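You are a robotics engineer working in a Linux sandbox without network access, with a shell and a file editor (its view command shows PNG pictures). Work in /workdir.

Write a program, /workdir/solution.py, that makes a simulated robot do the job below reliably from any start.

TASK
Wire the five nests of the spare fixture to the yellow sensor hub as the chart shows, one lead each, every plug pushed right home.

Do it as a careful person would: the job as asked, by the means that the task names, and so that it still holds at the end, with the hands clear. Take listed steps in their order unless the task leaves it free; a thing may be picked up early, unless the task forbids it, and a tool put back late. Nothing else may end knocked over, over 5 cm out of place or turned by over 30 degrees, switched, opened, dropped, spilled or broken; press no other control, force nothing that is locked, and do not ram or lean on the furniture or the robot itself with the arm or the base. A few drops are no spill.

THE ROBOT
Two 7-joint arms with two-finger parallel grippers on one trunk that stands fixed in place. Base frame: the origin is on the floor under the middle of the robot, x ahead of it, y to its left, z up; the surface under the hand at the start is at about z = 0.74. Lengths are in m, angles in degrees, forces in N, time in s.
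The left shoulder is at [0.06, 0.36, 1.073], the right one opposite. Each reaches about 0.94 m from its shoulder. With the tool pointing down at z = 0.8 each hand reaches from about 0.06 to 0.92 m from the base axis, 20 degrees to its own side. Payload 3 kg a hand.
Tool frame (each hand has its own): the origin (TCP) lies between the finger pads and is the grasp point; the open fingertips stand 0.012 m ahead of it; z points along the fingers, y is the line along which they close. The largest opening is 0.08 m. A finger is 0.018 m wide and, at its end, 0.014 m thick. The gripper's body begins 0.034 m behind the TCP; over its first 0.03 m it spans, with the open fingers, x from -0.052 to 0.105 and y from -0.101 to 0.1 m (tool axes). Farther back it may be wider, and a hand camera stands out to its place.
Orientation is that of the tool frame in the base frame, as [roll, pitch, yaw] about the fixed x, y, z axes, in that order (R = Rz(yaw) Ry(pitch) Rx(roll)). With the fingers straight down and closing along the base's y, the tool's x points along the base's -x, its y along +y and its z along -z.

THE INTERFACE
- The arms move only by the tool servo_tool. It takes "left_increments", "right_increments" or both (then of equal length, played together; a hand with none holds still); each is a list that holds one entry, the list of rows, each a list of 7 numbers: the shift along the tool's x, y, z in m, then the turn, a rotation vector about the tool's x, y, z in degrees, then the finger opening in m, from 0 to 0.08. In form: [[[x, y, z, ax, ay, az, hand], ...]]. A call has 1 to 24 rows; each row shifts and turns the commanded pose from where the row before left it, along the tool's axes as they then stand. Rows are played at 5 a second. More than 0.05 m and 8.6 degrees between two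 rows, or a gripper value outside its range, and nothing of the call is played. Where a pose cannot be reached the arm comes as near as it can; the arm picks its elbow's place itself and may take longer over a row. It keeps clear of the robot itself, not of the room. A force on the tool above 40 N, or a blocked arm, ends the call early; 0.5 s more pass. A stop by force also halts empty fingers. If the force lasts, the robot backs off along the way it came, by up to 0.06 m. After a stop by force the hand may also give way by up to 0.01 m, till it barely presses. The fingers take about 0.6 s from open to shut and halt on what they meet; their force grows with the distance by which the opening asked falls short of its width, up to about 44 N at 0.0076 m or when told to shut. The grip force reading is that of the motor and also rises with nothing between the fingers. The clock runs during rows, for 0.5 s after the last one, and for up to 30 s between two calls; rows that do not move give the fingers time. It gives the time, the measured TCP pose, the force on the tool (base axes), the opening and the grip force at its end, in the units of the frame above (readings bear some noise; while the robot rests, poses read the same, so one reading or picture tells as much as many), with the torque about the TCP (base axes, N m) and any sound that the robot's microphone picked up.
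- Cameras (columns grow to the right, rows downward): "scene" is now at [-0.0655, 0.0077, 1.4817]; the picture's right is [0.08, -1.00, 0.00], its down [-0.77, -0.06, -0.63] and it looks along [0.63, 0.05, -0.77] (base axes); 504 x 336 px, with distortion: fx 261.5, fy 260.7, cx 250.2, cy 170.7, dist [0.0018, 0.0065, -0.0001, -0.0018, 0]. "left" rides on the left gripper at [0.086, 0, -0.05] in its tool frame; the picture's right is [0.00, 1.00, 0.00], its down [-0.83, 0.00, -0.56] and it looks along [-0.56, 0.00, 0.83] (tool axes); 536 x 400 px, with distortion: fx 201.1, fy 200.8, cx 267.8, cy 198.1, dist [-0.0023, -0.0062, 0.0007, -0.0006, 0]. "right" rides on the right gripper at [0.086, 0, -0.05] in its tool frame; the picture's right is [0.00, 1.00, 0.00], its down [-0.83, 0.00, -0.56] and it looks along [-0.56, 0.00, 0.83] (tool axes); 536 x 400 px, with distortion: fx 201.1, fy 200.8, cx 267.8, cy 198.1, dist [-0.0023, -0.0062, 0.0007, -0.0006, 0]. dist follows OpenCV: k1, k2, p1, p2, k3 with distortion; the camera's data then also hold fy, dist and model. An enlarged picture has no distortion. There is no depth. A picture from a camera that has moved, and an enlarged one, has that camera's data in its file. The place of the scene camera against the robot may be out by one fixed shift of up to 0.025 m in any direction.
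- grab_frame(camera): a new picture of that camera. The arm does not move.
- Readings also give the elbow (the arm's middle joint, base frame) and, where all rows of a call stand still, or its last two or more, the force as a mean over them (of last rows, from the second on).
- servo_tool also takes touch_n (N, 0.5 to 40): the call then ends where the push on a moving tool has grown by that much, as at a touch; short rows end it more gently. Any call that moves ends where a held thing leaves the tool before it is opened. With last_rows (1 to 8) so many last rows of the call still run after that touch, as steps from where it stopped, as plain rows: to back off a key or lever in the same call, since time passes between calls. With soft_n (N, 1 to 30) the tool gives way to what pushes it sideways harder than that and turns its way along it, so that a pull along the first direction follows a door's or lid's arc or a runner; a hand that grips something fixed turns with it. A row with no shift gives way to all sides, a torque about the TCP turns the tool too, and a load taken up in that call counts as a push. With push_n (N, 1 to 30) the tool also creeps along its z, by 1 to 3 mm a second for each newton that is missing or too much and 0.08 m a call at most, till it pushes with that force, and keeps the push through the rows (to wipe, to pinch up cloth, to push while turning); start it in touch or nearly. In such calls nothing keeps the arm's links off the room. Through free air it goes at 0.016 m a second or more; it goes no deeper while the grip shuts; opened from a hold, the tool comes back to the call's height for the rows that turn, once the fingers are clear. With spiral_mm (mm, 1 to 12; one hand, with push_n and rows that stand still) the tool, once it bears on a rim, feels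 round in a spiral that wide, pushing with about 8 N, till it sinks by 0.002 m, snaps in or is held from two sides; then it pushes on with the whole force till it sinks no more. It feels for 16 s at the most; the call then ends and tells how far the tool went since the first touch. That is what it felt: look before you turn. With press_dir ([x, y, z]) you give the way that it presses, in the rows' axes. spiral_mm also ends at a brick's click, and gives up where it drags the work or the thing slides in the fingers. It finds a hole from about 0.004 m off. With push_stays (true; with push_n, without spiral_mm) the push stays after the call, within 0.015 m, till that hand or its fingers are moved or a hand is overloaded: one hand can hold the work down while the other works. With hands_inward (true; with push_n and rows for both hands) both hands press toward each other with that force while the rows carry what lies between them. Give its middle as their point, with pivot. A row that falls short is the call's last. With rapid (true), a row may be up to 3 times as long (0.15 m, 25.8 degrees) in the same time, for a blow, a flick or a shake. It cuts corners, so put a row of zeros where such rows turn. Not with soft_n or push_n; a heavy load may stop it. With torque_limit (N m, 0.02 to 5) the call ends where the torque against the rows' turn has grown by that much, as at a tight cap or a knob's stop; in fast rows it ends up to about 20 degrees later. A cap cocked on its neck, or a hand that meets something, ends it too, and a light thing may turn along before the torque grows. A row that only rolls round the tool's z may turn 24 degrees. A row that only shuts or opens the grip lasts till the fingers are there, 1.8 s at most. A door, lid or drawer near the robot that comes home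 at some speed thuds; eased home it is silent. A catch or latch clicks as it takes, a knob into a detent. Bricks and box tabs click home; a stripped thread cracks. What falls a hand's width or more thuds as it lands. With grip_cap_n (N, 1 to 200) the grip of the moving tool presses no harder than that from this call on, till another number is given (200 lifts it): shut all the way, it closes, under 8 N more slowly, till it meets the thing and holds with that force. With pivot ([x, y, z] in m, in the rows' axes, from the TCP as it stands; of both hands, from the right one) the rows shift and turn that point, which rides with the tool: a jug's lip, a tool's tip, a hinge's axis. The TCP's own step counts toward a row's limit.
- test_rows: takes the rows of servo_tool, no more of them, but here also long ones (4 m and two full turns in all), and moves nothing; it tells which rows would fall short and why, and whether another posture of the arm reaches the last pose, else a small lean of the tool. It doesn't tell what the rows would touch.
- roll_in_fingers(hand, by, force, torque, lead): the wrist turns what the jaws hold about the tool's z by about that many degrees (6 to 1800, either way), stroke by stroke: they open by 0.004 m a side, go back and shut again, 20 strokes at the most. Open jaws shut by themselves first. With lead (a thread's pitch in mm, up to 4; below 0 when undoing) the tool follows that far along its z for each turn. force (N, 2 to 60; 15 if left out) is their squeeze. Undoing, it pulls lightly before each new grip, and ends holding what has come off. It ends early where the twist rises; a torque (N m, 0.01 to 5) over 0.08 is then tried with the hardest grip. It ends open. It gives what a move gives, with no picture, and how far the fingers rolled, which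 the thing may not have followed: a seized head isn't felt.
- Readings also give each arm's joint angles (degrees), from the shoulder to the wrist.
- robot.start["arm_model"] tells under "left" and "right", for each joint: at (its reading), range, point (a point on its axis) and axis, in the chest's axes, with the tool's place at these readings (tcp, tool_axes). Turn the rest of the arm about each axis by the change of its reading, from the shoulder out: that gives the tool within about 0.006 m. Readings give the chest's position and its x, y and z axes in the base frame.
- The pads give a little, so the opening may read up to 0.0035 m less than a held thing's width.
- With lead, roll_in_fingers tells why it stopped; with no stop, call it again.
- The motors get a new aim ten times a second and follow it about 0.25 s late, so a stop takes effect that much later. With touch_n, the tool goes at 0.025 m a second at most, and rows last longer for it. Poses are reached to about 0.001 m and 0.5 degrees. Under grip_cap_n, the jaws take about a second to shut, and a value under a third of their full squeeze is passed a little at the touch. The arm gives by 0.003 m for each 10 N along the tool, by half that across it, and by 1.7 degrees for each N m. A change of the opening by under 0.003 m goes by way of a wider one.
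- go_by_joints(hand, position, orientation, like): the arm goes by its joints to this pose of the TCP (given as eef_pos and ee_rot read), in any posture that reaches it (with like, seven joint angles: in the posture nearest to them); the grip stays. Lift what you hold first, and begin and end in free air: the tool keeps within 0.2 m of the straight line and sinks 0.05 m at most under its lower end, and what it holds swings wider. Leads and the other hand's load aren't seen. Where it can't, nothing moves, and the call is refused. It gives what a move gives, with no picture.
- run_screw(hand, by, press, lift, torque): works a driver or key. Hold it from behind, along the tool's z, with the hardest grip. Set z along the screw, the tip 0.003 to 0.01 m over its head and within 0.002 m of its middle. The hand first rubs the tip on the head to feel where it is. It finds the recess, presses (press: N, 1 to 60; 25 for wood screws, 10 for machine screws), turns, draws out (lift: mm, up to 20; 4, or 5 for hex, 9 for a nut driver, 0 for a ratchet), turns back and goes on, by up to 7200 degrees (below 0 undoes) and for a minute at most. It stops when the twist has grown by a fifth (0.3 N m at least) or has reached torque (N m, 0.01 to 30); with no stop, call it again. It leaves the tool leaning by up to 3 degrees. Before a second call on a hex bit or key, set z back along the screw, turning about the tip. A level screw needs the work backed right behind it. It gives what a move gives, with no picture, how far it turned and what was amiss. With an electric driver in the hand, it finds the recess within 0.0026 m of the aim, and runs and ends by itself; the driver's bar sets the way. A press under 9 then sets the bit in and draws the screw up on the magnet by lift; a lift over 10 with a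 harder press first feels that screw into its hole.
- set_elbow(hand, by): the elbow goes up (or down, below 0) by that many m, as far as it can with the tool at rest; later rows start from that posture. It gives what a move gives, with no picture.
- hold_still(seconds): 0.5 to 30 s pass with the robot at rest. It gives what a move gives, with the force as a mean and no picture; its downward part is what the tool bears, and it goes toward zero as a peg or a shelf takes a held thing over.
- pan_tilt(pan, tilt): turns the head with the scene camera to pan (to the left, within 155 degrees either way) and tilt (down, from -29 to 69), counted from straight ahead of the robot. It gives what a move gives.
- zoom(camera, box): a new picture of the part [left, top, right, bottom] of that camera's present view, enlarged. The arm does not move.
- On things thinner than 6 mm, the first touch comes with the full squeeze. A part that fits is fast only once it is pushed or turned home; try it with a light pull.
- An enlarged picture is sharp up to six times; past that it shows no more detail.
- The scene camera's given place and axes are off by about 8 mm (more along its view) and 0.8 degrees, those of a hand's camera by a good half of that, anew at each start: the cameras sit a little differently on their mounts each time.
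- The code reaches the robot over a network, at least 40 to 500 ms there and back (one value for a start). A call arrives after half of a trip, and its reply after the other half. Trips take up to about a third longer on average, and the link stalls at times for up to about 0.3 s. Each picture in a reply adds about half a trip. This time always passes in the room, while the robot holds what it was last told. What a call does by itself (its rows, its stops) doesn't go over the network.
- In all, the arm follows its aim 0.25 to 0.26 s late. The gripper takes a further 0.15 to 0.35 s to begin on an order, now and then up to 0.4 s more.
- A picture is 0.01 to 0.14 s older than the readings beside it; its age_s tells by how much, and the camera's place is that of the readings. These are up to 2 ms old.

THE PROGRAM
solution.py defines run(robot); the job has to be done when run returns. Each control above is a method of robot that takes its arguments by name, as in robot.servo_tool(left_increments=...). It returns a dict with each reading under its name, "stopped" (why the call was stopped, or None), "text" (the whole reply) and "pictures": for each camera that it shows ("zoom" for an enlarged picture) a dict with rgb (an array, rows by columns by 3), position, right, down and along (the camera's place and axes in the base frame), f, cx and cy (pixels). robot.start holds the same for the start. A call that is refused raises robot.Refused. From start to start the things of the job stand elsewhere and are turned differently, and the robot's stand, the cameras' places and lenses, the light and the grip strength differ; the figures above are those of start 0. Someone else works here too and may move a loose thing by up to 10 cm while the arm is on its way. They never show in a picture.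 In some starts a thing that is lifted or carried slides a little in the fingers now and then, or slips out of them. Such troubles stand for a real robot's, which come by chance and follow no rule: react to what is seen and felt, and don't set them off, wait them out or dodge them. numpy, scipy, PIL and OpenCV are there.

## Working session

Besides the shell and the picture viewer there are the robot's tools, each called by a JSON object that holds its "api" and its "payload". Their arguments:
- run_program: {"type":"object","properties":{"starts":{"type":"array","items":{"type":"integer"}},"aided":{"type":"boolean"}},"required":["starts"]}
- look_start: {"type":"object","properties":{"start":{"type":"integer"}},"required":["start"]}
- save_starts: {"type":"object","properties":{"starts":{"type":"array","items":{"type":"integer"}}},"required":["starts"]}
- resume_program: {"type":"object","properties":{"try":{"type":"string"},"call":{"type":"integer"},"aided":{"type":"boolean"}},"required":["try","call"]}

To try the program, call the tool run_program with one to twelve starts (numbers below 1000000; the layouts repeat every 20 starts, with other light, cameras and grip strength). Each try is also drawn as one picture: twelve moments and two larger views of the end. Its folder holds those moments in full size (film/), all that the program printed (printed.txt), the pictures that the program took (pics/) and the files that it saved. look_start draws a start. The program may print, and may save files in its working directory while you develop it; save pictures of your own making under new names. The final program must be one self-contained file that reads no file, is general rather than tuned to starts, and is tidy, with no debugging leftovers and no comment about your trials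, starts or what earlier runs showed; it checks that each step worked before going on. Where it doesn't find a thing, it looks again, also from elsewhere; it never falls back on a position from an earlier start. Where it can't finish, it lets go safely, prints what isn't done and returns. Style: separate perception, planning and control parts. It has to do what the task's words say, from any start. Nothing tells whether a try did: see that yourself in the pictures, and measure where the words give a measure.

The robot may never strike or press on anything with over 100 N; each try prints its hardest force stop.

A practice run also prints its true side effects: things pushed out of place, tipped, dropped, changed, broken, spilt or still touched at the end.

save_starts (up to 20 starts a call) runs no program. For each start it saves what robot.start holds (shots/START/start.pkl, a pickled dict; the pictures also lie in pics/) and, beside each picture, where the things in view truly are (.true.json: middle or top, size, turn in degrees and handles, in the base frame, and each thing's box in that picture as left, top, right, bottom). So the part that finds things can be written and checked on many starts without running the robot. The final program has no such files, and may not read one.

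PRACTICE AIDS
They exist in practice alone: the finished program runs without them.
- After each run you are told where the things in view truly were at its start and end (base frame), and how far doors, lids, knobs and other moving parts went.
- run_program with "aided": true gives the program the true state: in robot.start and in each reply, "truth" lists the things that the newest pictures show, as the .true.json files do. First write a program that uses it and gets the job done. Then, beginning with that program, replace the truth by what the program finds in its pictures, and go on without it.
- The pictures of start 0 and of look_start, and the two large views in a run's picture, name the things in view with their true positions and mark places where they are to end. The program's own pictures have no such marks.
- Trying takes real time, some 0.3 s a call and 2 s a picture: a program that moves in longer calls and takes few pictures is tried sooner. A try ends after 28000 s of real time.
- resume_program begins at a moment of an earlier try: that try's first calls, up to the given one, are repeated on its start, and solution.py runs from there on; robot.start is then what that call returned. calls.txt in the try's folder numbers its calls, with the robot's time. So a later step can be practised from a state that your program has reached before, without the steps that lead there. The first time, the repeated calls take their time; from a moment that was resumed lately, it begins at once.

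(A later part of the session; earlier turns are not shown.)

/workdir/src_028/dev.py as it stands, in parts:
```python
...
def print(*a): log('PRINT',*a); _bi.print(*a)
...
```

```bash
cd /workdir && sed -n 935,1260p solution.py
```

```text
class Arms:
    """Smooth moves of one or both tools, and their readings."""

    MAX_ROWS, ROW_TIME, ROW_TURN = 24, 0.2, 8.2
    FELL_SHORT = "out of reach"
    PARK_JOINTS = np.array([-6, -25, -11, 139, -5, 65, -105])

    def __init__(self, robot):
        self.robot, self.reading = robot, robot.start
        self.opening = dict.fromkeys(HANDS, 0.08)
        self.pose = {hand: self.measured(hand, 0) for hand in HANDS}
        self.sounds, self.last_stop = [], None

    def measured(self, hand, near_yaw):
        axes = Rotation.from_euler("xyz", self.reading[hand + "_ee_rot"], degrees=True).as_matrix()
        return Pose.from_axes(self.reading[hand + "_eef_pos"], axes, near_yaw)

    def gap(self, hand):
        return self.reading[hand + "_finger_gap"]

    def holds(self, hand):
        return self.opening[hand] == 0 and self.gap(hand) > 0.001

    def holds_plug(self, hand):
        """Whether the fingers are shut on a plug's body, rather than on its tail or the cable."""
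        return self.holds(hand) and 0.0115 < self.gap(hand) < 0.0165

    def note(self, reading):
        """Keep a reply. Gives why its call ended early, or None."""
        self.reading = reading
        self.sounds += [line for line in reading["text"].splitlines() if line.startswith("heard")]
        return reading["stopped"] or (self.FELL_SHORT if self.FELL_SHORT in reading["text"] else None)

    def count(self, sound):
        return sum(line.count(sound) for line in self.sounds)

    def rest(self, seconds=0.5):
        """Wait, then take the measured poses as those that the next rows start from."""
        self.note(self.robot.hold_still(seconds=seconds))
        self.pose = {hand: self.measured(hand, self.pose[hand].yaw) for hand in HANDS}

    def weigh(self, hand):
        """The weight that hangs from a hand."""
        self.rest(6)
        return -self.reading[hand + "_mean force"][2]

    def play(self, rows, **options):
        increments = {hand + "_increments": [np.asarray(rows[hand], float).tolist()] for hand in rows}
        return self.note(self.robot.servo_tool(**increments, **options))

    def rows(self, hand, start, goal, shares):
        path = [start.towards(goal, share) for share in shares]
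        return np.array([[*a.to_tool(b.at), *Rotation.from_matrix(a.axes.T @ b.axes).as_rotvec(degrees=True),
                          self.opening[hand]] for a, b in zip(path, path[1:])])

    def glide(self, goals, speed, **options):
        """Move toward the goals, easing in and out. Gives why the move ended early, or None."""
        starts, needed = dict(self.pose), 2
        for hand, goal in goals.items():
            rows = self.rows(hand, starts[hand], goal, np.linspace(0, 1, 13))
            needed = max(needed, 24 * np.linalg.norm(rows[:, :3], axis=1).max() / (speed * self.ROW_TIME),
                         24 * np.linalg.norm(rows[:, 3:6], axis=1).max() / self.ROW_TURN)
        calls = int(np.ceil(needed / self.MAX_ROWS))
        time = np.linspace(0, 1, int(np.ceil(needed / calls)) + 1)
        for call in range(calls):
            shares = (call + time - np.sin(2 * np.pi * time) / (2 * np.pi)) / calls
            stop = self.play({hand: self.rows(hand, starts[hand], goal, shares) for hand, goal in goals.items()},
                             **options)
            for hand, goal in goals.items():
                self.pose[hand] = starts[hand].towards(goal, shares.mean() if stop else shares[-1])
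            if stop:
                self.rest()
                return stop
        return None

    def attempt(self, goals, speed=0.24, opening=None, **options):
        """Take the hands to their goals, in up to three goes if an arm lags. Tells whether they got there."""
        self.opening.update(opening or {})
        for _ in range(3):
            self.last_stop = self.glide(goals, speed, **options)
            if self.last_stop != self.FELL_SHORT:
                break
        return not self.last_stop

    def move(self, goals, *args, **options):
        if not self.attempt(goals, *args, **options):
            raise Trouble(f"a move ended early: {self.last_stop}")

    def grip(self, hand, opening):
        self.opening[hand] = opening
        self.play({hand: [[0, 0, 0, 0, 0, 0, opening]] * 3})

    def press(self, hand, newtons, **options):
        """Push straight down, with the tool otherwise standing still."""
        down = (-UP @ self.pose[hand].axes).tolist()
        self.play({hand: [[0, 0, 0, 0, 0, 0, self.opening[hand]]] * 8}, push_n=newtons, press_dir=down, **options)
        self.rest()

    def meets_pull(self, hand, newtons):
        """Pull upward, first taking off any load. Tells whether what the tool holds stays put."""
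        limit = self.pose[hand].at[2] + 0.002
        for _ in range(6):
            if not self.attempt({hand: self.pose[hand].shifted(0.003 * UP)}, 0.003, touch_n=newtons):
                return True
            self.rest()
            if self.pose[hand].at[2] > limit:
                break
        return False

    def rise(self, hand, height, **options):
        pose = self.pose[hand]
        return pose.at[2] > height - 0.005 or self.attempt({hand: pose.placed([*pose.at[:2], height])}, **options)

    def park(self, *hands):
        """Take empty hands up and out to their own sides, and unwind the arms there."""
        for hand in hands:
            self.rise(hand, 1.03)
        self.attempt({hand: park_pose(hand) for hand in hands}, opening=dict.fromkeys(hands, 0.08))
        for hand in hands:
            if abs(self.reading[hand + "_joint angles"] - self.PARK_JOINTS).max() > 15:
                goal = park_pose(hand)
                turn = Rotation.from_matrix(goal.axes).as_euler("xyz", degrees=True)
                with suppress(self.robot.Refused):
                    self.note(self.robot.go_by_joints(hand=hand, position=goal.at.tolist(), orientation=turn.tolist(),
                                                      like=self.PARK_JOINTS.tolist()))
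                    self.pose[hand] = goal
                    self.rest()


# ----------------------------------------------------------------------------------- the job

def survey(arms, cameras):
    """Find the sockets and read the chart. Gives the bench and the pairs of sockets to join."""
    arms.park(*HANDS)
    hub = find_hub(cameras.frame("scene"))
    for pan, tilt in ((0, 50), (15, 55), (-15, 45)):
        if hub is None:
            cameras.turn_head(pan, tilt)
            hub = find_hub(cameras.frame("scene"))
    if hub is None:
        raise Trouble("the hub is not to be seen")
    sockets = measure_sockets(arms, cameras, hub)
    forward = unit(np.cross(sockets[0] - sockets[4], UP))
    cameras.errors["scene"][:3] = cameras.whole("scene").axes @ ((sockets[7] - 0.009 * forward - hub) * [1, 1, 0])
    lines, foot = study_chart(arms, cameras, sockets[2])
    return Bench(sockets, foot), [(nest, 5 + socket) for nest, socket in lines]


def measure_sockets(arms, cameras, hub):
    sightings = []
    for spare in (0, 1, 2):
        for hand in HANDS:
            for pose in survey_poses(hand, hub, spare):
                arms.attempt({hand: pose})
                arms.rest(0.7)
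                view = cameras.frame(hand)
                sightings.append((hand, view, find_rings(view, hub + [0.06, 0, 0])))
            arms.park(hand)
        found = locate_sockets(sightings, hub)
        if found:
            cameras.errors.update(found[1])
            return found[0]
    raise Trouble("the sockets are not to be seen")


def study_chart(arms, cameras, middle_nest):
    """The chart's lines, and the two ends of its lower edge."""
    for camera, shift in product(("scene", *HANDS), (0, 0.12, -0.12)):
        middle = middle_nest + [0.27, shift, 0.1]
        if camera in HANDS:
            arms.park(OTHER[camera])
            arms.attempt({camera: looking_pose(middle, 0, 20, 0.45)})
            arms.rest()
        view = cameras.around(camera, middle, (0.05, 0.26, 0.13)).upright()
        flat = chart_homography(view.rgb)
        if flat is None:
            continue
        corners = chart_corners(flat) - [view.picture["cx"], view.picture["cy"]]
        rays = corners / view.picture["f"] @ view.axes[:2] + view.axes[2]
        view = cameras.zoom(camera, view.eye + rays, 1.05).upright()
        flat = chart_homography(view.rgb)
        lines = None if flat is None else read_chart(view.rgb, flat)
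        if lines:
            return lines, view.on_table(chart_corners(flat)[:2])
    raise Trouble("the chart cannot be read")


class Wiring:
    """Wires one pair of sockets after another, choosing each step from what the hands hold."""

    MAX_JOINS, MAX_TROUBLES, MAX_CATCHES, MAX_TANGLES = 12, 18, 4, 5

    def __init__(self, arms, cameras, bench, pairs):
        self.arms, self.cameras, self.bench = arms, cameras, bench
        self.pairs = wiring_order(bench, pairs)
        self.filled, self.raised = set(), set()
        self.grips = {}
        self.missed = []
        self.sockets = self.station = None
        self.catches = self.tangles = self.pops = self.shortfall = 0

    def unfinished(self):
        return [ends for ends in self.pairs if not self.filled.issuperset(ends)]

    def holders(self):
        """The hands that hold something. `grips` keeps those whose plug lies fit for a socket."""
        self.arms.rest()
        self.grips = {hand: grip for hand, grip in self.grips.items() if self.arms.holds_plug(hand)}
        return [hand for hand in HANDS if self.arms.holds(hand)]

    def wire_all(self):
        for _ in range(self.MAX_JOINS):
            self.join(max(self.unfinished(), key=lambda ends: len(self.filled.intersection(ends))))
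            if self.arms.count("pop") > self.pops or not self.unfinished():
                self.inspect()
            if not self.unfinished():
                return
        raise Trouble("plugs keep coming out")

    def join(self, ends):
        self.sockets, troubles = share_sockets(self.bench, ends), 0
        while not self.filled.issuperset(ends):
            try:
                self.next_step()
            except (Trouble, self.arms.robot.Refused, np.linalg.LinAlgError) as trouble:
                print(f"{names(ends)}: {trouble}")
                troubles += 1
                if troubles >= self.MAX_TROUBLES:
                    raise Trouble("too many steps have failed") from trouble

    def next_step(self):
        holders = self.holders()
        loose = [hand for hand in HANDS if self.sockets[hand] not in self.filled]
        raised = [hand for hand in HANDS if self.sockets[hand] in self.raised]
        if raised:
            self.unplug(raised[0])
        elif len(loose) == 1 and loose[0] in self.grips:
            self.plug_in(loose[0])
        elif len(loose) == 1:
            self.unplug(OTHER[loose[0]])
        elif not holders:
            self.pick()
        elif len(holders) == 1 and (self.catches >= self.MAX_CATCHES or not self.arms.holds_plug(holders[0])):
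            self.lay_down(holders[0])
        elif len(holders) == 1:
            self.hold_up(holders[0])
            self.catch(OTHER[holders[0]])
        elif len(self.grips) < 2:
            self.hand_over(min(HANDS, key=lambda hand: (hand in self.grips, self.arms.gap(hand))))
        else:
            hand = min(HANDS, key=self.sockets.get)
            self.carry(hand)
            self.plug_in(hand)

    def inspect(self):
        """Look at the seated plugs, and strike out those that are no longer right home."""
        doubtful, faults = set(self.filled), {}
        self.pops = self.arms.count("pop")
        for hand, pose in inspection_poses(self.bench):
            if not doubtful:
                break
            self.arms.attempt({hand: pose})
            self.arms.rest()
            for socket in sorted(doubtful):
                mouth = self.bench.sockets[socket]
                state = socket_state(self.cameras.around(hand, mouth + 0.02 * UP, (0.02, 0.02, 0.03)), mouth)
                if state == "home":
                    doubtful.remove(socket)
                elif state:
                    faults[socket] = state
            self.arms.park(hand)
        self.filled -= doubtful.intersection(faults)
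        self.raised |= {socket for socket in doubtful if faults.get(socket) == "raised"}

    def let_go(self):
        """Put down whatever the hands still hold."""
        holders = self.holders()
        if len(holders) == 2:
            self.hand_over(holders.pop())
        for hand in holders:
            if self.filled.isdisjoint(self.sockets.values()):
                self.lay_down(hand)
            else:
                self.put_down(hand, Pose(self.bench.hub + [-0.07, 0, 0.076], self.arms.pose[hand].yaw))

    # Taking a lead from the table

    def table_views(self, by_hand, beside_hub):
        """Each hand with a view of the table on its side, and the middle and reach of the part to search."""
        views = []
        for hand in HANDS:
            inner = self.bench.hub[1] + beside_hub * SIDE[hand]
            middle = np.array([self.bench.hub[0] + 0.11, (inner + 0.62 * SIDE[hand]) / 2, TABLE_Z])
            reach = (0.24, abs(middle[1] - inner))
            if by_hand:
                self.arms.attempt({hand: looking_pose(middle, -90 * SIDE[hand], -22, 0.45)})
                self.arms.rest()
            view = self.cameras.around(hand if by_hand else "scene", middle, (0.2, reach[1] - 0.03, 0))
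            views.append((hand, view, middle, reach))
            if by_hand:
                self.arms.park(hand)
        return views

    def misses_at(self, place):
        return sum(np.linalg.norm((place - missed)[:2]) < 0.03 for missed in self.missed)

    def pick(self):
        """Take a lead by a plug, the one next to the fixture first; else lay one out anew."""
        self.arms.park(*HANDS)
        obstacles, views, choices = self.bench.obstacles(self.filled), [], []
        self.catches = self.shortfall = 0
        for by_hand, beside_hub in ((False, 0.12), (True, 0.12), (False, -0.03)):
            views += self.table_views(by_hand, beside_hub)
            for hand, view, middle, reach in views[-2:]:
                for plug in find_lying_plugs(view, middle, reach):
                    grasp = plan_plug_grasp(hand, plug, obstacles, view.cable_at)
                    misses, distance = self.misses_at(plug.middle), abs(plug.middle[1] - self.bench.hub[1])
                    if grasp and misses < 2:
                        choices.append((0.3 * grasp.cost + 3 * misses + 4 * distance, plug, grasp))
            if choices:
                break
        else:
            return self.lay_out_anew(views, obstacles)
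        _, plug, grasp = min(choices, key=lambda choice: choice[0])
        self.missed.append(plug.middle)
```

```bash
cd /workdir && sed -n 1260,1583p solution.py
```

```text
        self.missed.append(plug.middle)
        self.station = plan_station(self.bench, grasp.hand)
        self.take_plug(plug, grasp, obstacles)
        self.lift(grasp.hand)
        self.missed.pop()
        self.check_single(grasp.hand)
        self.hold_up(grasp.hand)
        self.check_single(grasp.hand)

    def check_single(self, hand):
        """Weigh the lifted lead. If another one hangs on it, lay both down, to take them by a different plug."""
        if self.tangles < self.MAX_TANGLES and self.arms.weigh(hand) > 1.45 * LEAD_WEIGHT:
            self.tangles += 1
            self.lay_down(hand)
            self.missed.append(laying_poses(self.bench, hand)[-1].at)
            raise Trouble("a second lead has come up with the first")

    def take_plug(self, plug, grasp, obstacles):
        arms, hand = self.arms, grasp.hand
        above = Pose(grasp.pose.at, grasp.pose.yaw)
        arms.move({hand: above.shifted(0.27 * UP)}, opening={hand: 0.08})
        arms.move({hand: above.shifted(0.1 * UP)})
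        arms.rest()
        view = self.cameras.around(hand, plug.middle, (0.07, 0.07, 0))
        seen = find_lying_plugs(view, plug.middle, (0.06, 0.06))
        grasps = [plan_plug_grasp(hand, near, obstacles + [lying_block(other) for other in seen if other is not near],
                                  view.cable_at) for near in seen]
        grasp = min(filter(None, grasps), key=lambda grasp: grasp.cost, default=None)
        if grasp is None or grasp.cost > 4 * self.misses_at(plug.middle):
            raise Trouble("from close by, the plug is gone or has no room round it")
        self.close_on_table(grasp, 0.001)
        if not arms.holds_plug(hand):
            arms.grip(hand, grasp.opening)
            raise Trouble("the fingers did not close on a lying plug")

    def close_on_table(self, grasp, lowest):
        """Lower the fingertips to this height over the table, or till they touch it, and shut them."""
        arms, hand, pose = self.arms, grasp.hand, grasp.pose
        arms.move({hand: pose.shifted(0.06 * UP)}, opening={hand: grasp.opening})
        arms.move({hand: pose.shifted(0.022 * UP)}, 0.1)
        for height, speed in ((0.006, 0.015), (lowest, 0.005)):
            arms.rest()
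            if not arms.attempt({hand: pose.shifted(height * UP)}, speed, touch_n=3):
                if arms.pose[hand].at[2] > pose.at[2] + 0.0058:
                    raise Trouble("the hand touched something above the table")
                arms.move({hand: arms.pose[hand].shifted(0.0006 * UP)})
                break
        arms.grip(hand, 0)
        arms.rest()

    def lay_out_anew(self, views, obstacles):
        """Pinch a loose cable, lift its lead and lay it down where there is room."""
        arms, places = self.arms, []
        for hand, view, middle, reach in views:
            grid = plane_grid(middle, reach, 0.004).reshape(-1, 3)
            for place in grid[view.cable_at(grid) & view.shows(grid)]:
                if place[0] < self.bench.hub[0] + 0.25:
                    room = min(clearance(place, obstacles), 0.1) - max(0.46 - place[0], 0)
                    places.append((self.misses_at(place) * 0.1 - room, hand, place))
        if not places:
            raise Trouble("no loose lead is to be seen")
        _, hand, place = min(places, key=lambda choice: choice[0])
        self.missed.append(place)
        views = []
        for yaw, slant in ((-90, -10), (-30, -10), (-150, -10), (-90, -45)):
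            arms.attempt({hand: looking_pose(place, yaw * SIDE[hand], slant, 0.33)})
            arms.rest()
            views.append(self.cameras.around(hand, place + 0.03 * UP, (0.08, 0.08, 0.03)))
        grasps = [plan_cable_grasp(hand, *piece, obstacles) for piece in find_cable(views, place, 0.08)]
        grasp = min(filter(None, grasps), default=None,
                    key=lambda grasp: grasp.cost + 2 * self.misses_at(grasp.pose.at))
        if grasp is None:
            raise Trouble("the cable has no room round it")
        self.missed.append(grasp.pose.at)
        arms.move({hand: grasp.pose.placed([*grasp.pose.at[:2], 1.0])}, opening={hand: grasp.opening})
        self.close_on_table(grasp, -0.004)
        if not arms.holds(hand):
            raise Trouble("the fingers missed the cable")
        self.lift(hand)
        self.lay_down(hand)

    def lift(self, hand):
        """Raise a lead till it hangs free. One that is caught fast is put back."""
        arms, start = self.arms, self.arms.pose[hand]
        top = Pose([min(start.at[0], 0.6), start.at[1], TABLE_Z + 0.54], start.yaw, 25 * level(0))
        for goal in (start.shifted(0.1 * UP), top):
            if not arms.attempt({hand: goal}, 0.1, touch_n=5):
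                if not arms.holds(hand):
                    raise Trouble("the lead has slipped out")
                arms.attempt({hand: start.shifted(0.02 * UP)}, 0.1)
                arms.grip(hand, 0.03)
                raise Trouble("the lead is caught fast")

    def lay_down(self, hand):
        *way, above = laying_poses(self.bench, hand)
        self.arms.park(OTHER[hand])
        for pose in way:
            self.arms.move({hand: pose}, 0.12)
        self.put_down(hand, above)

    def put_down(self, hand, above):
        """Set a plug down on the table. A cable is let go while it hangs, so that no loop gets round a finger."""
        arms = self.arms
        arms.move({hand: above}, 0.12)
        if arms.gap(hand) > 0.008:
            arms.attempt({hand: above.shifted(-0.095 * UP)}, 0.025, touch_n=2.5)
        arms.grip(hand, 0.03)
        arms.rest(1)
        arms.attempt({hand: arms.pose[hand].shifted(0.015 * UP - 0.05 * level(above.yaw))}, 0.05)
        arms.park(hand)

    # Getting both plugs into the fingers at the right slant

    def expected_plug(self, holder):
        side = cable_side(holder, self.bench, self.sockets[holder]) if holder in self.grips else 0
        return hanging_plug(hold_pose(holder, self.station), side)

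    def hold_up(self, hand):
        """Let the lead hang from this hand at the station."""
        arms, goal = self.arms, hold_pose(hand, self.station)
        if np.linalg.norm(arms.pose[hand].at - goal.at) > 0.05:
            arms.park(OTHER[hand])
            if arms.pose[hand].at[2] < TABLE_Z + 0.4:
                self.lift(hand)
            arms.move({hand: goal}, 0.12)

    def sight_plug(self, approach, retries):
        """Roughly where the far plug hangs. A loop in the cable makes it hang higher."""
        hand, usual = approach.hand, self.expected_plug(OTHER[approach.hand]).middle
        looks = [(self.shortfall, 0.12, 0.04, 0.02), (0.09, 0.12, 0.04, 0.02), (0, 0.16, 0.02, -0.04),
                 (0.09, 0.16, 0.02, -0.04), (0, 0.16, 0.1, 0.07), (0.17, 0.14, 0.04, 0.02)]
        for higher, *offsets in looks[retries:] + looks[:retries]:
            place = usual + higher * UP
            self.arms.move({hand: approach.pose(Plug(place, -UP), *offsets)}, opening={hand: 0.08})
            self.arms.rest(1)
            plug = find_hanging_plug(self.cameras.frame(hand), place, 0.09, 2)
            if plug and not self.cameras.finger_hides(hand, plug.middle):
                return plug.middle
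        raise Trouble("no plug hangs at the station")

    def watch_plug(self, approach, place):
        """A close view of the hanging plug once it has stopped swinging, and the plug as it shows it."""
        hand, lines = approach.hand, []
        self.arms.move({hand: approach.close_by(place)}, 0.15)
        for look in range(16):
            self.arms.rest((0.5, 0.85)[look % 2] if look < 6 else 2 + 0.35 * (look % 2))
            view = self.cameras.around(hand, place, (0.015, 0.015, 0.07))
            plug = find_hanging_plug(view, place, 0.045, 12)
            if plug:
                lines.append(sight_line(view, plug))
                if len(lines) > 2 and np.ptp(lines[-3:], axis=0).max() < 0.018:
                    return view, plug
            elif look > len(lines) + 2:
                break
        raise Trouble("from close by, no plug is seen to hang still")

    def measure_plug(self, one_way, other_way, place):
        """The hanging plug, from two sides."""
        first_view, first = self.watch_plug(one_way, place)
        second_view, second = self.watch_plug(other_way, first.middle)
        plug = cross_views([first_view, second_view], [first, second])
        if plug is None:
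            raise Trouble("two views of the hanging plug do not agree")
        return plug

    def catch(self, hand):
        """Take the hanging plug at a slant, and measure how it lies in the fingers."""
        arms, side = self.arms, cable_side(hand, self.bench, self.sockets[hand])
        sideways, usual = Approach(hand, side, 0), Approach(hand, side, 30)
        retries, self.catches = self.catches, self.catches + 1
        if retries:
            arms.park(hand)
        plug = self.measure_plug(sideways, usual, self.sight_plug(sideways, retries))
        approach = plan_approach(usual, plug, retries)
        arms.move({hand: approach.close_by(plug.middle)}, 0.15)
        arms.move({hand: approach.pose(plug, aside=0.022, deeper=0.001 * retries)}, 0.08)
        arms.move({hand: approach.pose(plug, deeper=0.001 * retries)}, 0.03, opening={hand: 0.032})
        arms.grip(hand, 0)
        arms.rest()
        grip = find_held_plug([self.cameras.in_fingers(hand)])
        if not (arms.holds_plug(hand) and grip_is_good(grip, 36)):
            arms.grip(hand, 0.08)
            for way in (approach, usual):
                arms.attempt({hand: way.close_by(plug.middle)}, 0.08)
            raise Trouble("the caught plug does not lie well in the fingers")
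        self.grips[hand], self.catches = grip, 0
        self.shortfall = max(plug.middle[2] - self.expected_plug(OTHER[hand]).middle[2] - 0.025, 0)
        arms.move({hand: arms.pose[hand].turned(sideways.yaw - approach.yaw).shifted(0.015 * UP)})

    def hand_over(self, hand):
        """Let go of this hand's plug, so that it hangs from the other hand."""
        arms, holder = self.arms, OTHER[hand]
        arms.move({each: halfway_pose(each, self.station) for each in HANDS})
        if holder in self.grips and not arms.holds_plug(holder):
            raise Trouble("the caught plug has slid in the fingers")
        slack = self.shortfall + 0.09 * sum(not arms.holds_plug(each) for each in HANDS)
        release = release_pose(hand, self.expected_plug(holder)).shifted(min(slack, 0.15) * UP)
        arms.move({holder: hold_pose(holder, self.station), hand: release})
        if not arms.holds(holder):
            raise Trouble("the upper plug has slipped out")
        arms.grip(hand, 0.026)
        arms.rest(1.5)
        arms.grip(hand, 0.08)

    # Plugging

    def carry(self, first):
        """Bring the first plug over its socket, and the second to where it waits."""
        arms, second = self.arms, OTHER[first]
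        goals = {first: plugging_pose(first, self.grips[first], self.bench, self.sockets[first]).shifted(0.15 * UP),
                 second: waiting_pose(second, self.bench, self.sockets)}
        arms.move({hand: goals[hand].towards(arms.pose[hand], 0.5).placed(
            self.station + [0, 0.13 * SIDE[hand], 0.17]) for hand in HANDS})
        arms.move({hand: Pose.slanted([*goal.at[:2], 1.07], goal.yaw, 10) for hand, goal in goals.items()})
        arms.move(goals)

    def plug_in(self, hand):
        """Push the held plug home, try it by a light pull and let go of it."""
        arms, socket, grip = self.arms, self.sockets[hand], self.grips[hand]
        for spiral, known in ((4, grip), (6, None), (8, None)):
            views = []
            for height in (0.13, 0.06):
                arms.move({hand: plugging_pose(hand, grip, self.bench, socket).shifted(height * UP)}, 0.15)
                arms.rest()
                views.append(self.cameras.in_fingers(hand))
            grip = find_held_plug(views, known)
            if not (arms.holds(hand) and grip_is_good(grip)):
                break
            if self.push_home(hand, plugging_pose(hand, grip, self.bench, socket), spiral):
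                pops = arms.count("pop")
                self.withdraw(hand)
                if arms.count("pop") > pops and arms.holds(OTHER[hand]):
                    raise Trouble("the plug was pulled out again")
                return self.filled.add(socket)
        del self.grips[hand]
        arms.rise(hand, 0.96)
        raise Trouble("the plug does not go home" if grip_is_good(grip) else "the plug has shifted in the fingers")

    def push_home(self, hand, mouth, spiral):
        """Press till the latch snaps. Tells whether the plug is in and withstands a light pull."""
        arms, snaps = self.arms, self.arms.count("snap")

        def depth():
            return mouth.at[2] - arms.pose[hand].at[2]

        arms.move({hand: mouth.shifted(0.015 * UP)}, 0.06)
        for height in (0.005, 0.003):
            arms.rest()
            arms.attempt({hand: mouth.shifted(height * UP)}, 0.025, touch_n=4)
        arms.press(hand, 22, spiral_mm=spiral)
        if arms.count("snap") == snaps and depth() > 0.003:
            arms.attempt({hand: mouth.shifted(-depth() * UP)}, 0.01, touch_n=8)
            arms.press(hand, 30)
        if depth() < (0.007 if arms.count("snap") > snaps else PIN_LENGTH - 0.0005):
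            return False
        if not arms.meets_pull(hand, 3.5):
            return False
        arms.press(hand, 18)
        return True

    def withdraw(self, hand):
        """Let go of a seated plug and rise. If a cable holds the hand back, try another way out."""
        arms = self.arms
        arms.grip(hand, 0.028)
        seat = arms.pose[hand]
        clear = seat.shifted(-0.03 * seat.axes[:, 2] - 0.015 * level(seat.yaw))
        if not arms.attempt({hand: clear}, 0.05, touch_n=6):
            arms.rise(hand, seat.at[2] + 0.06, speed=0.05, touch_n=6)
        for low in exit_poses(clear):
            arms.attempt({hand: low}, 0.05, touch_n=4)
            if arms.rise(hand, 1.05, speed=0.05, touch_n=4):
                break
            arms.attempt({hand: arms.pose[hand].placed(low.at)}, 0.05)
        arms.park(hand)

    def unplug(self, hand):
        """Take a plug out of its socket again, to start afresh with it."""
        arms, other, socket = self.arms, OTHER[hand], self.sockets[hand]
        if arms.holds(other):
            arms.move({other: waiting_pose(other, self.bench, self.sockets)})
        else:
            arms.park(other)
        seat = plugging_pose(hand, USUAL_GRIP, self.bench, socket).shifted(-PIN_LENGTH * UP)
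        side = cable_side(hand, self.bench, socket) * seat.axes[:, 1]
        outside = seat.shifted(0.035 * (UP - level(seat.yaw)))
        arms.rise(hand, 1.0)
        arms.move({hand: outside.shifted(0.2 * UP)}, opening={hand: 0.036})
        arms.move({hand: outside.shifted(0.06 * UP)}, 0.15)
        arms.rest()
        for goal in (outside, seat.shifted(0.01 * UP - 0.008 * side), seat):
            arms.move({hand: goal}, 0.05, touch_n=8)
        arms.grip(hand, 0)
        self.raised.discard(socket)
        if not arms.holds_plug(hand):
            if not arms.holds(hand):
                self.filled.discard(socket)
            self.withdraw(hand)
            raise Trouble("the fingers did not close on a seated plug")
        self.filled.discard(socket)
        arms.move({hand: seat.shifted(0.03 * UP)}, 0.03)
        arms.rise(hand, 0.96, speed=0.1, touch_n=5)
        grip = find_held_plug([self.cameras.in_fingers(hand)])
        if grip_is_good(grip):
            self.grips[hand] = grip


def names(ends):
    return f"nest {ends[0] + 1} to hub {'ABCDE'[ends[1] - 5]}"


def run(robot):
    arms, wiring = Arms(robot), None
    cameras = Cameras(robot, arms)
    try:
        wiring = Wiring(arms, cameras, *survey(arms, cameras))
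        wiring.wire_all()
        print("All five leads are wired.")
    except (Trouble, robot.Refused) as trouble:
        left = ", ".join(map(names, wiring.unfinished())) if wiring else "all five leads"
        print(f"Giving up, as {trouble}. Not done: {left}.")
        with suppress(Trouble, robot.Refused):
            if wiring:
                wiring.let_go()
    arms.park(*HANDS)
```

```bash
cd /workdir && python3 -c "
from PIL import Image
import glob
fs=sorted(glob.glob('runs/030_start202/film/*.png'))
ims=[Image.open(f).convert('RGB') for f in [fs[0],fs[2],fs[3],fs[4],fs[5],fs[7]]]
print(ims[0].size)
w,h=ims[0].size
M=Image.new('RGB',(w*3,h*2))
for i,im in enumerate(ims): M.paste(im,((i%3)*w,(i//3)*h))
M.save('tmp/f202.png')
"; ls runs/030_start202/pics | grep png | tr '\n' ' '; cat src/dev.py; cat show.sh; cat mont.py
```

```text
(640, 400)
000_left.png 000_right.png 000_scene.png 003_scene.png 007_left.png 011_left.png 015_left.png 019_left.png 027_right.png 031_right.png 035_right.png 039_right.png 047_zoom.png 048_zoom.png 051_zoom.png 053_zoom.png 058_zoom.png 097_zoom.png 098_zoom.png 1003_zoom.png 1005_zoom.png 1006_zoom.png 1010_zoom.png 1013_zoom.png 1017_zoom.png 1020_zoom.png 1024_zoom.png 1025_zoom.png 1028_zoom.png 1032_zoom.png 1034_zoom.png 1035_zoom.png 1038_zoom.png 103_zoom.png 1041_zoom.png 1045_zoom.png 1048_zoom.png 1066_zoom.png 1067_zoom.png 1070_zoom.png 1074_zoom.png 1076_zoom.png 1077_zoom.png 1080_zoom.png 1083_zoom.png 1087_zoom.png 1090_zoom.png 1096_zoom.png 1097_zoom.png 1100_zoom.png 1104_zoom.png 1106_zoom.png 1107_zoom.png 1110_zoom.png 1113_zoom.png 1118_zoom.png 1126_zoom.png 1138_zoom.png 1139_zoom.png 1142_zoom.png 1146_zoom.png 1148_zoom.png 1149_zoom.png 1152_zoom.png 1155_zoom.png 1159_zoom.png 1162_zoom.png 1166_zoom.png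 1167_zoom.png 1170_zoom.png 1174_zoom.png 1176_zoom.png 1177_zoom.png 1181_zoom.png 1184_zoom.png 1188_zoom.png 1191_zoom.png 1197_zoom.png 1198_zoom.png 1201_zoom.png 1205_zoom.png 1207_zoom.png 1208_zoom.png 1211_zoom.png 1214_zoom.png 1218_zoom.png 1221_zoom.png 1234_zoom.png 1235_zoom.png 1238_zoom.png 1243_zoom.png 1245_zoom.png 1246_zoom.png 1249_zoom.png 1252_zoom.png 1256_zoom.png 1259_zoom.png 1263_zoom.png 1264_zoom.png 1267_zoom.png 1271_zoom.png 1273_zoom.png 1274_zoom.png 1277_zoom.png 1280_zoom.png 1284_zoom.png 1287_zoom.png 128_left.png 131_zoom.png 134_zoom.png 136_zoom.png 139_zoom.png 141_zoom.png 143_zoom.png 150_zoom.png 162_right.png 165_zoom.png 168_zoom.png 170_zoom.png 173_zoom.png 175_zoom.png 177_zoom.png 184_zoom.png 195_zoom.png 198_zoom.png 225_zoom.png 228_zoom.png 250_zoom.png 251_zoom.png 256_zoom.png 278_right.png 282_zoom.png 284_zoom.png 286_zoom.png 289_zoom.png 291_zoom.png 293_zoom.png 299_zoom.png 311_left.png 314_zoom.png 316_zoom.png 318_zoom.png 322_zoom.png 324_zoom.png 326_zoom.png 332_zoom.png 343_zoom.png 346_zoom.png 370_zoom.png 373_zoom.png 394_zoom.png 395_zoom.png 400_zoom.png 422_right.png 425_zoom.png 427_zoom.png 429_zoom.png 432_zoom.png 435_zoom.png 437_zoom.png 443_zoom.png 454_left.png 457_zoom.png 459_zoom.png 461_zoom.png 464_zoom.png 467_zoom.png 469_zoom.png 471_zoom.png 477_zoom.png 485_zoom.png 488_zoom.png 512_zoom.png 515_zoom.png 538_zoom.png 539_zoom.png 542_zoom.png 547_zoom.png 552_zoom.png 572_zoom.png 573_zoom.png 576_zoom.png 580_zoom.png 585_zoom.png 607_left.png 610_zoom.png 612_zoom.png 614_zoom.png 617_zoom.png 619_zoom.png 621_zoom.png 628_zoom.png 639_right.png 642_zoom.png 644_zoom.png 646_zoom.png 649_zoom.png 651_zoom.png 653_zoom.png 659_zoom.png 668_zoom.png 671_zoom.png 695_zoom.png 698_zoom.png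 720_zoom.png 721_zoom.png 724_zoom.png 728_zoom.png 730_zoom.png 731_zoom.png 735_zoom.png 738_zoom.png 742_zoom.png 745_zoom.png 749_zoom.png 750_zoom.png 753_zoom.png 757_zoom.png 759_zoom.png 760_zoom.png 763_zoom.png 766_zoom.png 770_zoom.png 774_zoom.png 780_zoom.png 781_zoom.png 784_zoom.png 788_zoom.png 790_zoom.png 791_zoom.png 794_zoom.png 797_zoom.png 801_zoom.png 804_zoom.png 808_zoom.png 809_zoom.png 812_zoom.png 817_zoom.png 819_zoom.png 820_zoom.png 823_zoom.png 826_zoom.png 830_zoom.png 833_zoom.png 840_zoom.png 841_zoom.png 844_zoom.png 848_zoom.png 850_zoom.png 851_zoom.png 854_zoom.png 858_zoom.png 862_zoom.png 865_zoom.png 877_zoom.png 878_zoom.png 881_zoom.png 885_zoom.png 887_zoom.png 888_zoom.png 891_zoom.png 894_zoom.png 898_zoom.png 901_zoom.png 906_zoom.png 907_zoom.png 910_zoom.png 914_zoom.png 916_zoom.png 917_zoom.png 920_zoom.png 923_zoom.png 927_zoom.png 930_zoom.png 936_zoom.png 937_zoom.png 940_zoom.png 944_zoom.png 946_zoom.png 947_zoom.png 950_zoom.png 954_zoom.png 958_zoom.png 961_zoom.png 965_zoom.png 966_zoom.png 969_zoom.png 973_zoom.png 975_zoom.png 976_zoom.png 979_zoom.png 982_zoom.png 986_zoom.png 989_zoom.png 995_zoom.png 996_zoom.png 999_zoom.png 

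# ---- development wrapper (not part of the solution)
import sys as _sys, pickle as _pickle, traceback as _tb, os as _os, builtins as _bi
def log(*a):
    with open('log.txt','a') as f: _bi.print(*a,file=f)
def print(*a): log('PRINT',*a); _bi.print(*a)
def mm(x): return np.round(np.array(x,float)*1000,1).tolist()
_SPY=None
class Spy:
    def __init__(s,r): s._r=r; s.start=r.start; s.Refused=r.Refused; s.n=0; s.truth=None; s.state=None; s.last=''; _os.makedirs('p',exist_ok=True)
    def __getattr__(s,name):
        def call(**kw):
            f=_sys._getframe(1); tags=[]
            while f and f.f_code.co_name not in('run',): 
                if f.f_code.co_name[0]!='<': tags.append(f.f_code.co_name)
                f=f.f_back
            tag='/'.join(t for t in tags[::-1] if t not in('play','move','attempt','join','next_step','frame','zoom','around','wire_all','main'))
            try: r=getattr(s._r,name)(**kw)
            except Exception as e: log('REFUSED',name,tag,e); raise
            s.n+=1
            if name in('zoom','grab_frame'):
                p=list(r['pictures'].values())[0]; s.truth=r.get('truth')
                fn=f"p/{s.n:04d}_{tag.replace('/','-')[-40:]}_{kw.get('camera')}"; s.last=fn[2:6]
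                cv2.imwrite(fn+'.png',p['rgb'][:,:,::-1])
                _pickle.dump(dict(cam={k:v for k,v in p.items() if k!='rgb'},truth=s.truth,state=s.state),open(fn+'.pkl','wb'))
                return r
            s.state={k:v for k,v in r.items() if k not in('pictures','text','truth')}
            hs=[h for h in HANDS if h+'_increments' in kw or kw.get('hand')==h]
            opt={k:v for k,v in kw.items() if 'increments' not in k and k not in('press_dir','position','orientation','like')}
            if 'time_s' in r and name!='hold_still':
                log(f"#{s.n} t{r['time_s']} {tag} {name if name!='servo_tool' else ''}{opt or ''}",*[f"{h[0].upper()}{len(kw.get(h+'_increments',[[]])[0])} {[int(round(v*1000)) for v in r[h+'_eef_pos']]} F{[round(v) for v in r[h+'_wrist_force']]} g{r[h+'_finger_gap']*1000:.1f} J{[int(v) for v in r[h+'_joint angles']]}".replace(', ',',') for h in hs])
            for l in r['text'].split('\n'):
                if not l.startswith(('stops so far','time_s','left_','right_','chest','head pan','left joints','right joints')): log('   TEXT',l.replace('the force on the tool changed by as much as was asked; the commanded pose now lies on the row\'s line, as far along as the tool got','touch'))
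            return r
        return call
def true_plugs(): return [t for t in _SPY.truth or [] if t['name']=='sensor plug']
def _err(q):
    T=true_plugs()
    if not T: return ''
    t=min(T,key=lambda t:np.linalg.norm(t['centre']-q.at(.028))); return f"err{mm(q.at(.028)-t['centre'])}"
def _hook(name,after):
    f=globals()[name]
    def g(*a,**k):
        r=f(*a,**k); after(r,*a); return r
    globals()[name]=g
_hook('find_lying_plugs',lambda r,v,around,reach:log(' LYING',_SPY.last,len(r),'of',len([t for t in true_plugs() if (abs(np.array(t['centre'])-around)[:2]<reach).all() and t['centre'][2]<.76]),[f"{[int(x) for x in mm(q.middle[:2])]} h{heading_of(q.axis):.0f} {_err(q)}" for q in r]))
_hook('find_hanging_plug',lambda r,v,around,reach,slack:log(' HANG',_SPY.last,r and f"{mm(r.middle)} {_err(r)} ax{np.round(r.axis[:2],2).tolist()}"+(f" exp{mm(around)}" if slack<5 else ''),'' if r else [(t['centre'],t['tilt']) for t in true_plugs() if np.linalg.norm(t['centre']-around)<.15]))
def _held(r,views,*a):
    st=_SPY.state; out=''
    h=min(HANDS,key=lambda h:np.linalg.norm(np.array(st[h+'_eef_pos'])-_SPY.eye))
    R=Rotation.from_euler('xyz',st[h+'_ee_rot'],degrees=True).as_matrix(); o=np.array(st[h+'_eef_pos'])
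    if true_plugs():
        t=min(true_plugs(),key=lambda t:np.linalg.norm(t['centre']-o)); out=f"true {mm((t['centre']-o)@R)} tilt {t['tilt']}"
    log(' HELD',_SPY.last,h,r and f"{mm(r.at(.028))} slant {slant_of(r):.1f} tilt {np.degrees(np.arccos(-(R@r.axis)[2])):.0f}",out)
_hook('find_held_plug',_held)
def _cal(r,*a):
    log(' CAL',r and (mm(r[0][[2,7]]),{h:(mm(e[:3]),np.degrees(e[3:]).round(2).tolist()) for h,e in r[1].items()}),[len(s[2]) for s in a[0]])
    if r: _pickle.dump(r,open('cal.pkl','wb'))
_hook('locate_sockets',_cal)
_hook('read_chart',lambda r,*a:log(' CHART',_SPY.last,r))
_hook('survey',lambda r,*a:(log(' BENCH',mm(r[0].chart_foot),mm(a[1].errors['scene'][:3])),_pickle.dump((r[0].sockets,r[0].chart_foot,a[1].errors),open('bench.pkl','wb'))))
_zoom=Cameras.zoom
def zoom(self,*a):
    v=_zoom(self,*a); _SPY.eye=v.eye; return v
Cameras.zoom=zoom
main=run
def run(robot):
    global _SPY
    _SPY=Spy(robot)
    try: main(_SPY)
    except Exception: log(_tb.format_exc()); _bi.print(_tb.format_exc()[-300:])
    log('END',_SPY.state and _SPY.state['time_s'])
_hook('find_cable',lambda r,*a:log(' CABLE',_SPY.last,len(r),mm(a[1]),r and (mm(np.min([x[0] for x in r],0)),mm(np.max([x[0] for x in r],0)))))
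_hook('socket_state',lambda r,v,m:log(' HOME',_SPY.last,r,[int(x) for x in mm(m[:2])],[t['centre'][2] for t in true_plugs() if np.linalg.norm((t['centre']-m)[:2])<.01]))
_hook('cross_views',lambda r,v,p:log(' CROSS',_SPY.last,r and f"{mm(r.middle)} {_err(r)} ax{np.round(r.axis[:2],2).tolist()}"))
_hook('plan_approach',lambda a,u,p,n:log(' TURN',a.turn,round(u.ease(p),2),round(a.ease(p),2)))
_weigh=Arms.weigh
def weigh(self,hand):
    w=_weigh(self,hand); log(' WEIGH',hand,w); return w
Arms.weigh=weigh
#!/bin/bash
# show.sh RUN FROM TO : compact log between two call numbers
awk -v a=$2 -v b=$3 '/^#/{n=substr($1,2)+0} n>=a&&n<=b' runs/$1/log.txt | grep -v "stops so far" | sed -e 's/; the commanded pose is now the measured one//' -e "s/'//g" | cut -c1-${4:-190}
import sys,cv2,numpy as np
def mont(files,out,cols=3,scale=1.0):
    ims=[cv2.imread(f) if isinstance(f,str) else f for f in files]
    ims=[cv2.resize(i,None,fx=scale,fy=scale,interpolation=cv2.INTER_CUBIC if scale>1 else cv2.INTER_AREA) for i in ims]
    H=max(i.shape[0] for i in ims);W=max(i.shape[1] for i in ims)
    R=(len(ims)+cols-1)//cols
    c=np.zeros((R*H,min(cols,len(ims))*W,3),np.uint8)
    for k,i in enumerate(ims):
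        y,x=(k//cols)*H,(k%cols)*W
        c[y:y+i.shape[0],x:x+i.shape[1]]=i
        if isinstance(files[k],str): cv2.putText(c,files[k].split('/')[-1][:-4],(x+3,y+14),0,.45,(0,0,255),1)
    cv2.imwrite(out,c)
if __name__=='__main__':
    mont(sys.argv[3:],'/workdir/tmp/m.png',int(sys.argv[1]),float(sys.argv[2]))
```

View /workdir/tmp/f202.png

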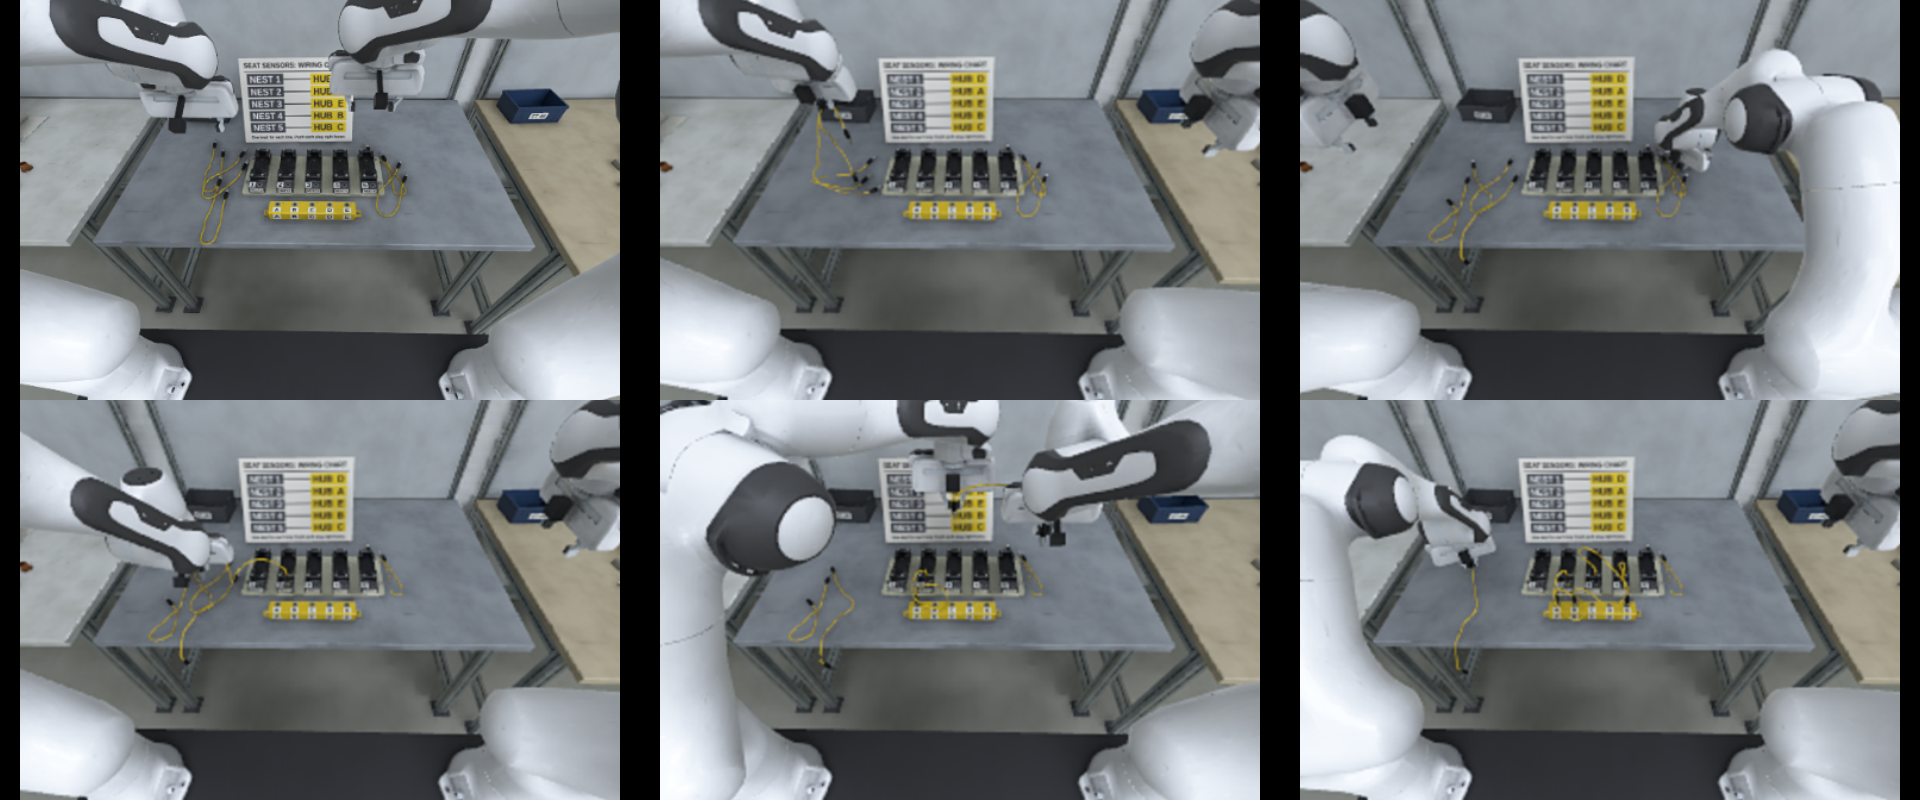

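```bash
cd /workdir && P=runs/030_start202/pics; python3 mont.py 4 0.75 $P/051_zoom.png $P/058_zoom.png $P/097_zoom.png $P/250_zoom.png $P/394_zoom.png $P/538_zoom.png $P/542_zoom.png $P/552_zoom.png $P/572_zoom.png $P/576_zoom.png $P/585_zoom.png $P/720_zoom.png && sed -n '52,100p;520,575p' runs/030_start202/calls.txt | awk '{printf "%s:%s:%s  ", $1,$2,substr($4,1,5)}'
```

```text
52:107.0:hold_  53:112.3:servo  54:122.7:servo  55:133.0:servo  56:139.8:hold_  57:140.9:servo  58:146.6:servo  59:152.1:servo  60:157.3:servo  61:162.4:servo  62:165.0:servo  63:166.1:servo  64:167.3:hold_  65:169.1:servo  66:170.9:hold_  67:173.9:servo  68:176.0:servo  69:181.2:servo  70:182.4:hold_  71:183.7:servo  72:184.0:zoom  73:184.4:zoom  74:190.6:servo  75:192.9:servo  76:194.2:hold_  77:194.5:zoom  78:196.4:servo  79:197.9:servo  80:199.2:hold_  81:202.2:servo  82:203.4:hold_  83:206.4:servo  84:208.0:servo  85:209.2:hold_  86:214.5:servo  87:225.3:servo  88:236.1:servo  89:242.9:hold_  90:244.0:servo  91:247.4:servo  92:250.8:servo  93:257.6:hold_  94:258.9:hold_  95:262.3:servo  96:265.6:servo  97:267.4:hold_  98:267.7:grab_  99:269.5:servo  100:270.8:hold_  520:1173.8:servo  521:1176.5:servo  522:1177.8:hold_  523:1178.0:zoom  524:1180.9:servo  525:1186.5:servo  526:1188.9:servo  527:1190.2:hold_  528:1190.4:zoom  529:1192.9:servo  530:1194.5:servo  531:1195.7:hold_  532:1198.7:servo  533:1200.0:hold_  534:1203.0:servo  535:1204.6:servo  536:1205.8:hold_  537:1211.2:servo  538:1219.2:servo  539:1227.2:servo  540:1235.1:servo  541:1241.9:hold_  542:1243.1:servo  543:1247.6:servo  544:1254.3:hold_  545:1255.6:hold_  546:1258.9:servo  547:1262.3:servo  548:1264.1:hold_  549:1264.3:grab_  550:1266.5:servo  551:1267.8:hold_  552:1268.1:zoom  553:1270.0:hold_  554:1270.2:zoom  555:1271.8:hold_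  556:1272.0:zoom  557:1274.8:servo  558:1276.0:hold_  559:1276.3:zoom  560:1278.2:hold_  561:1278.5:zoom  562:1280.1:hold_  563:1280.4:zoom  564:1282.0:servo  565:1284.6:servo  566:1287.5:servo  567:1289.3:servo  568:1290.5:hold_  569:1290.8:zoom  570:1293.8:servo  571:1295.0:hold_  572:1300.0:servo  573:1305.3:servo  574:1307.0:servo  575:1309.3:hold_  
```

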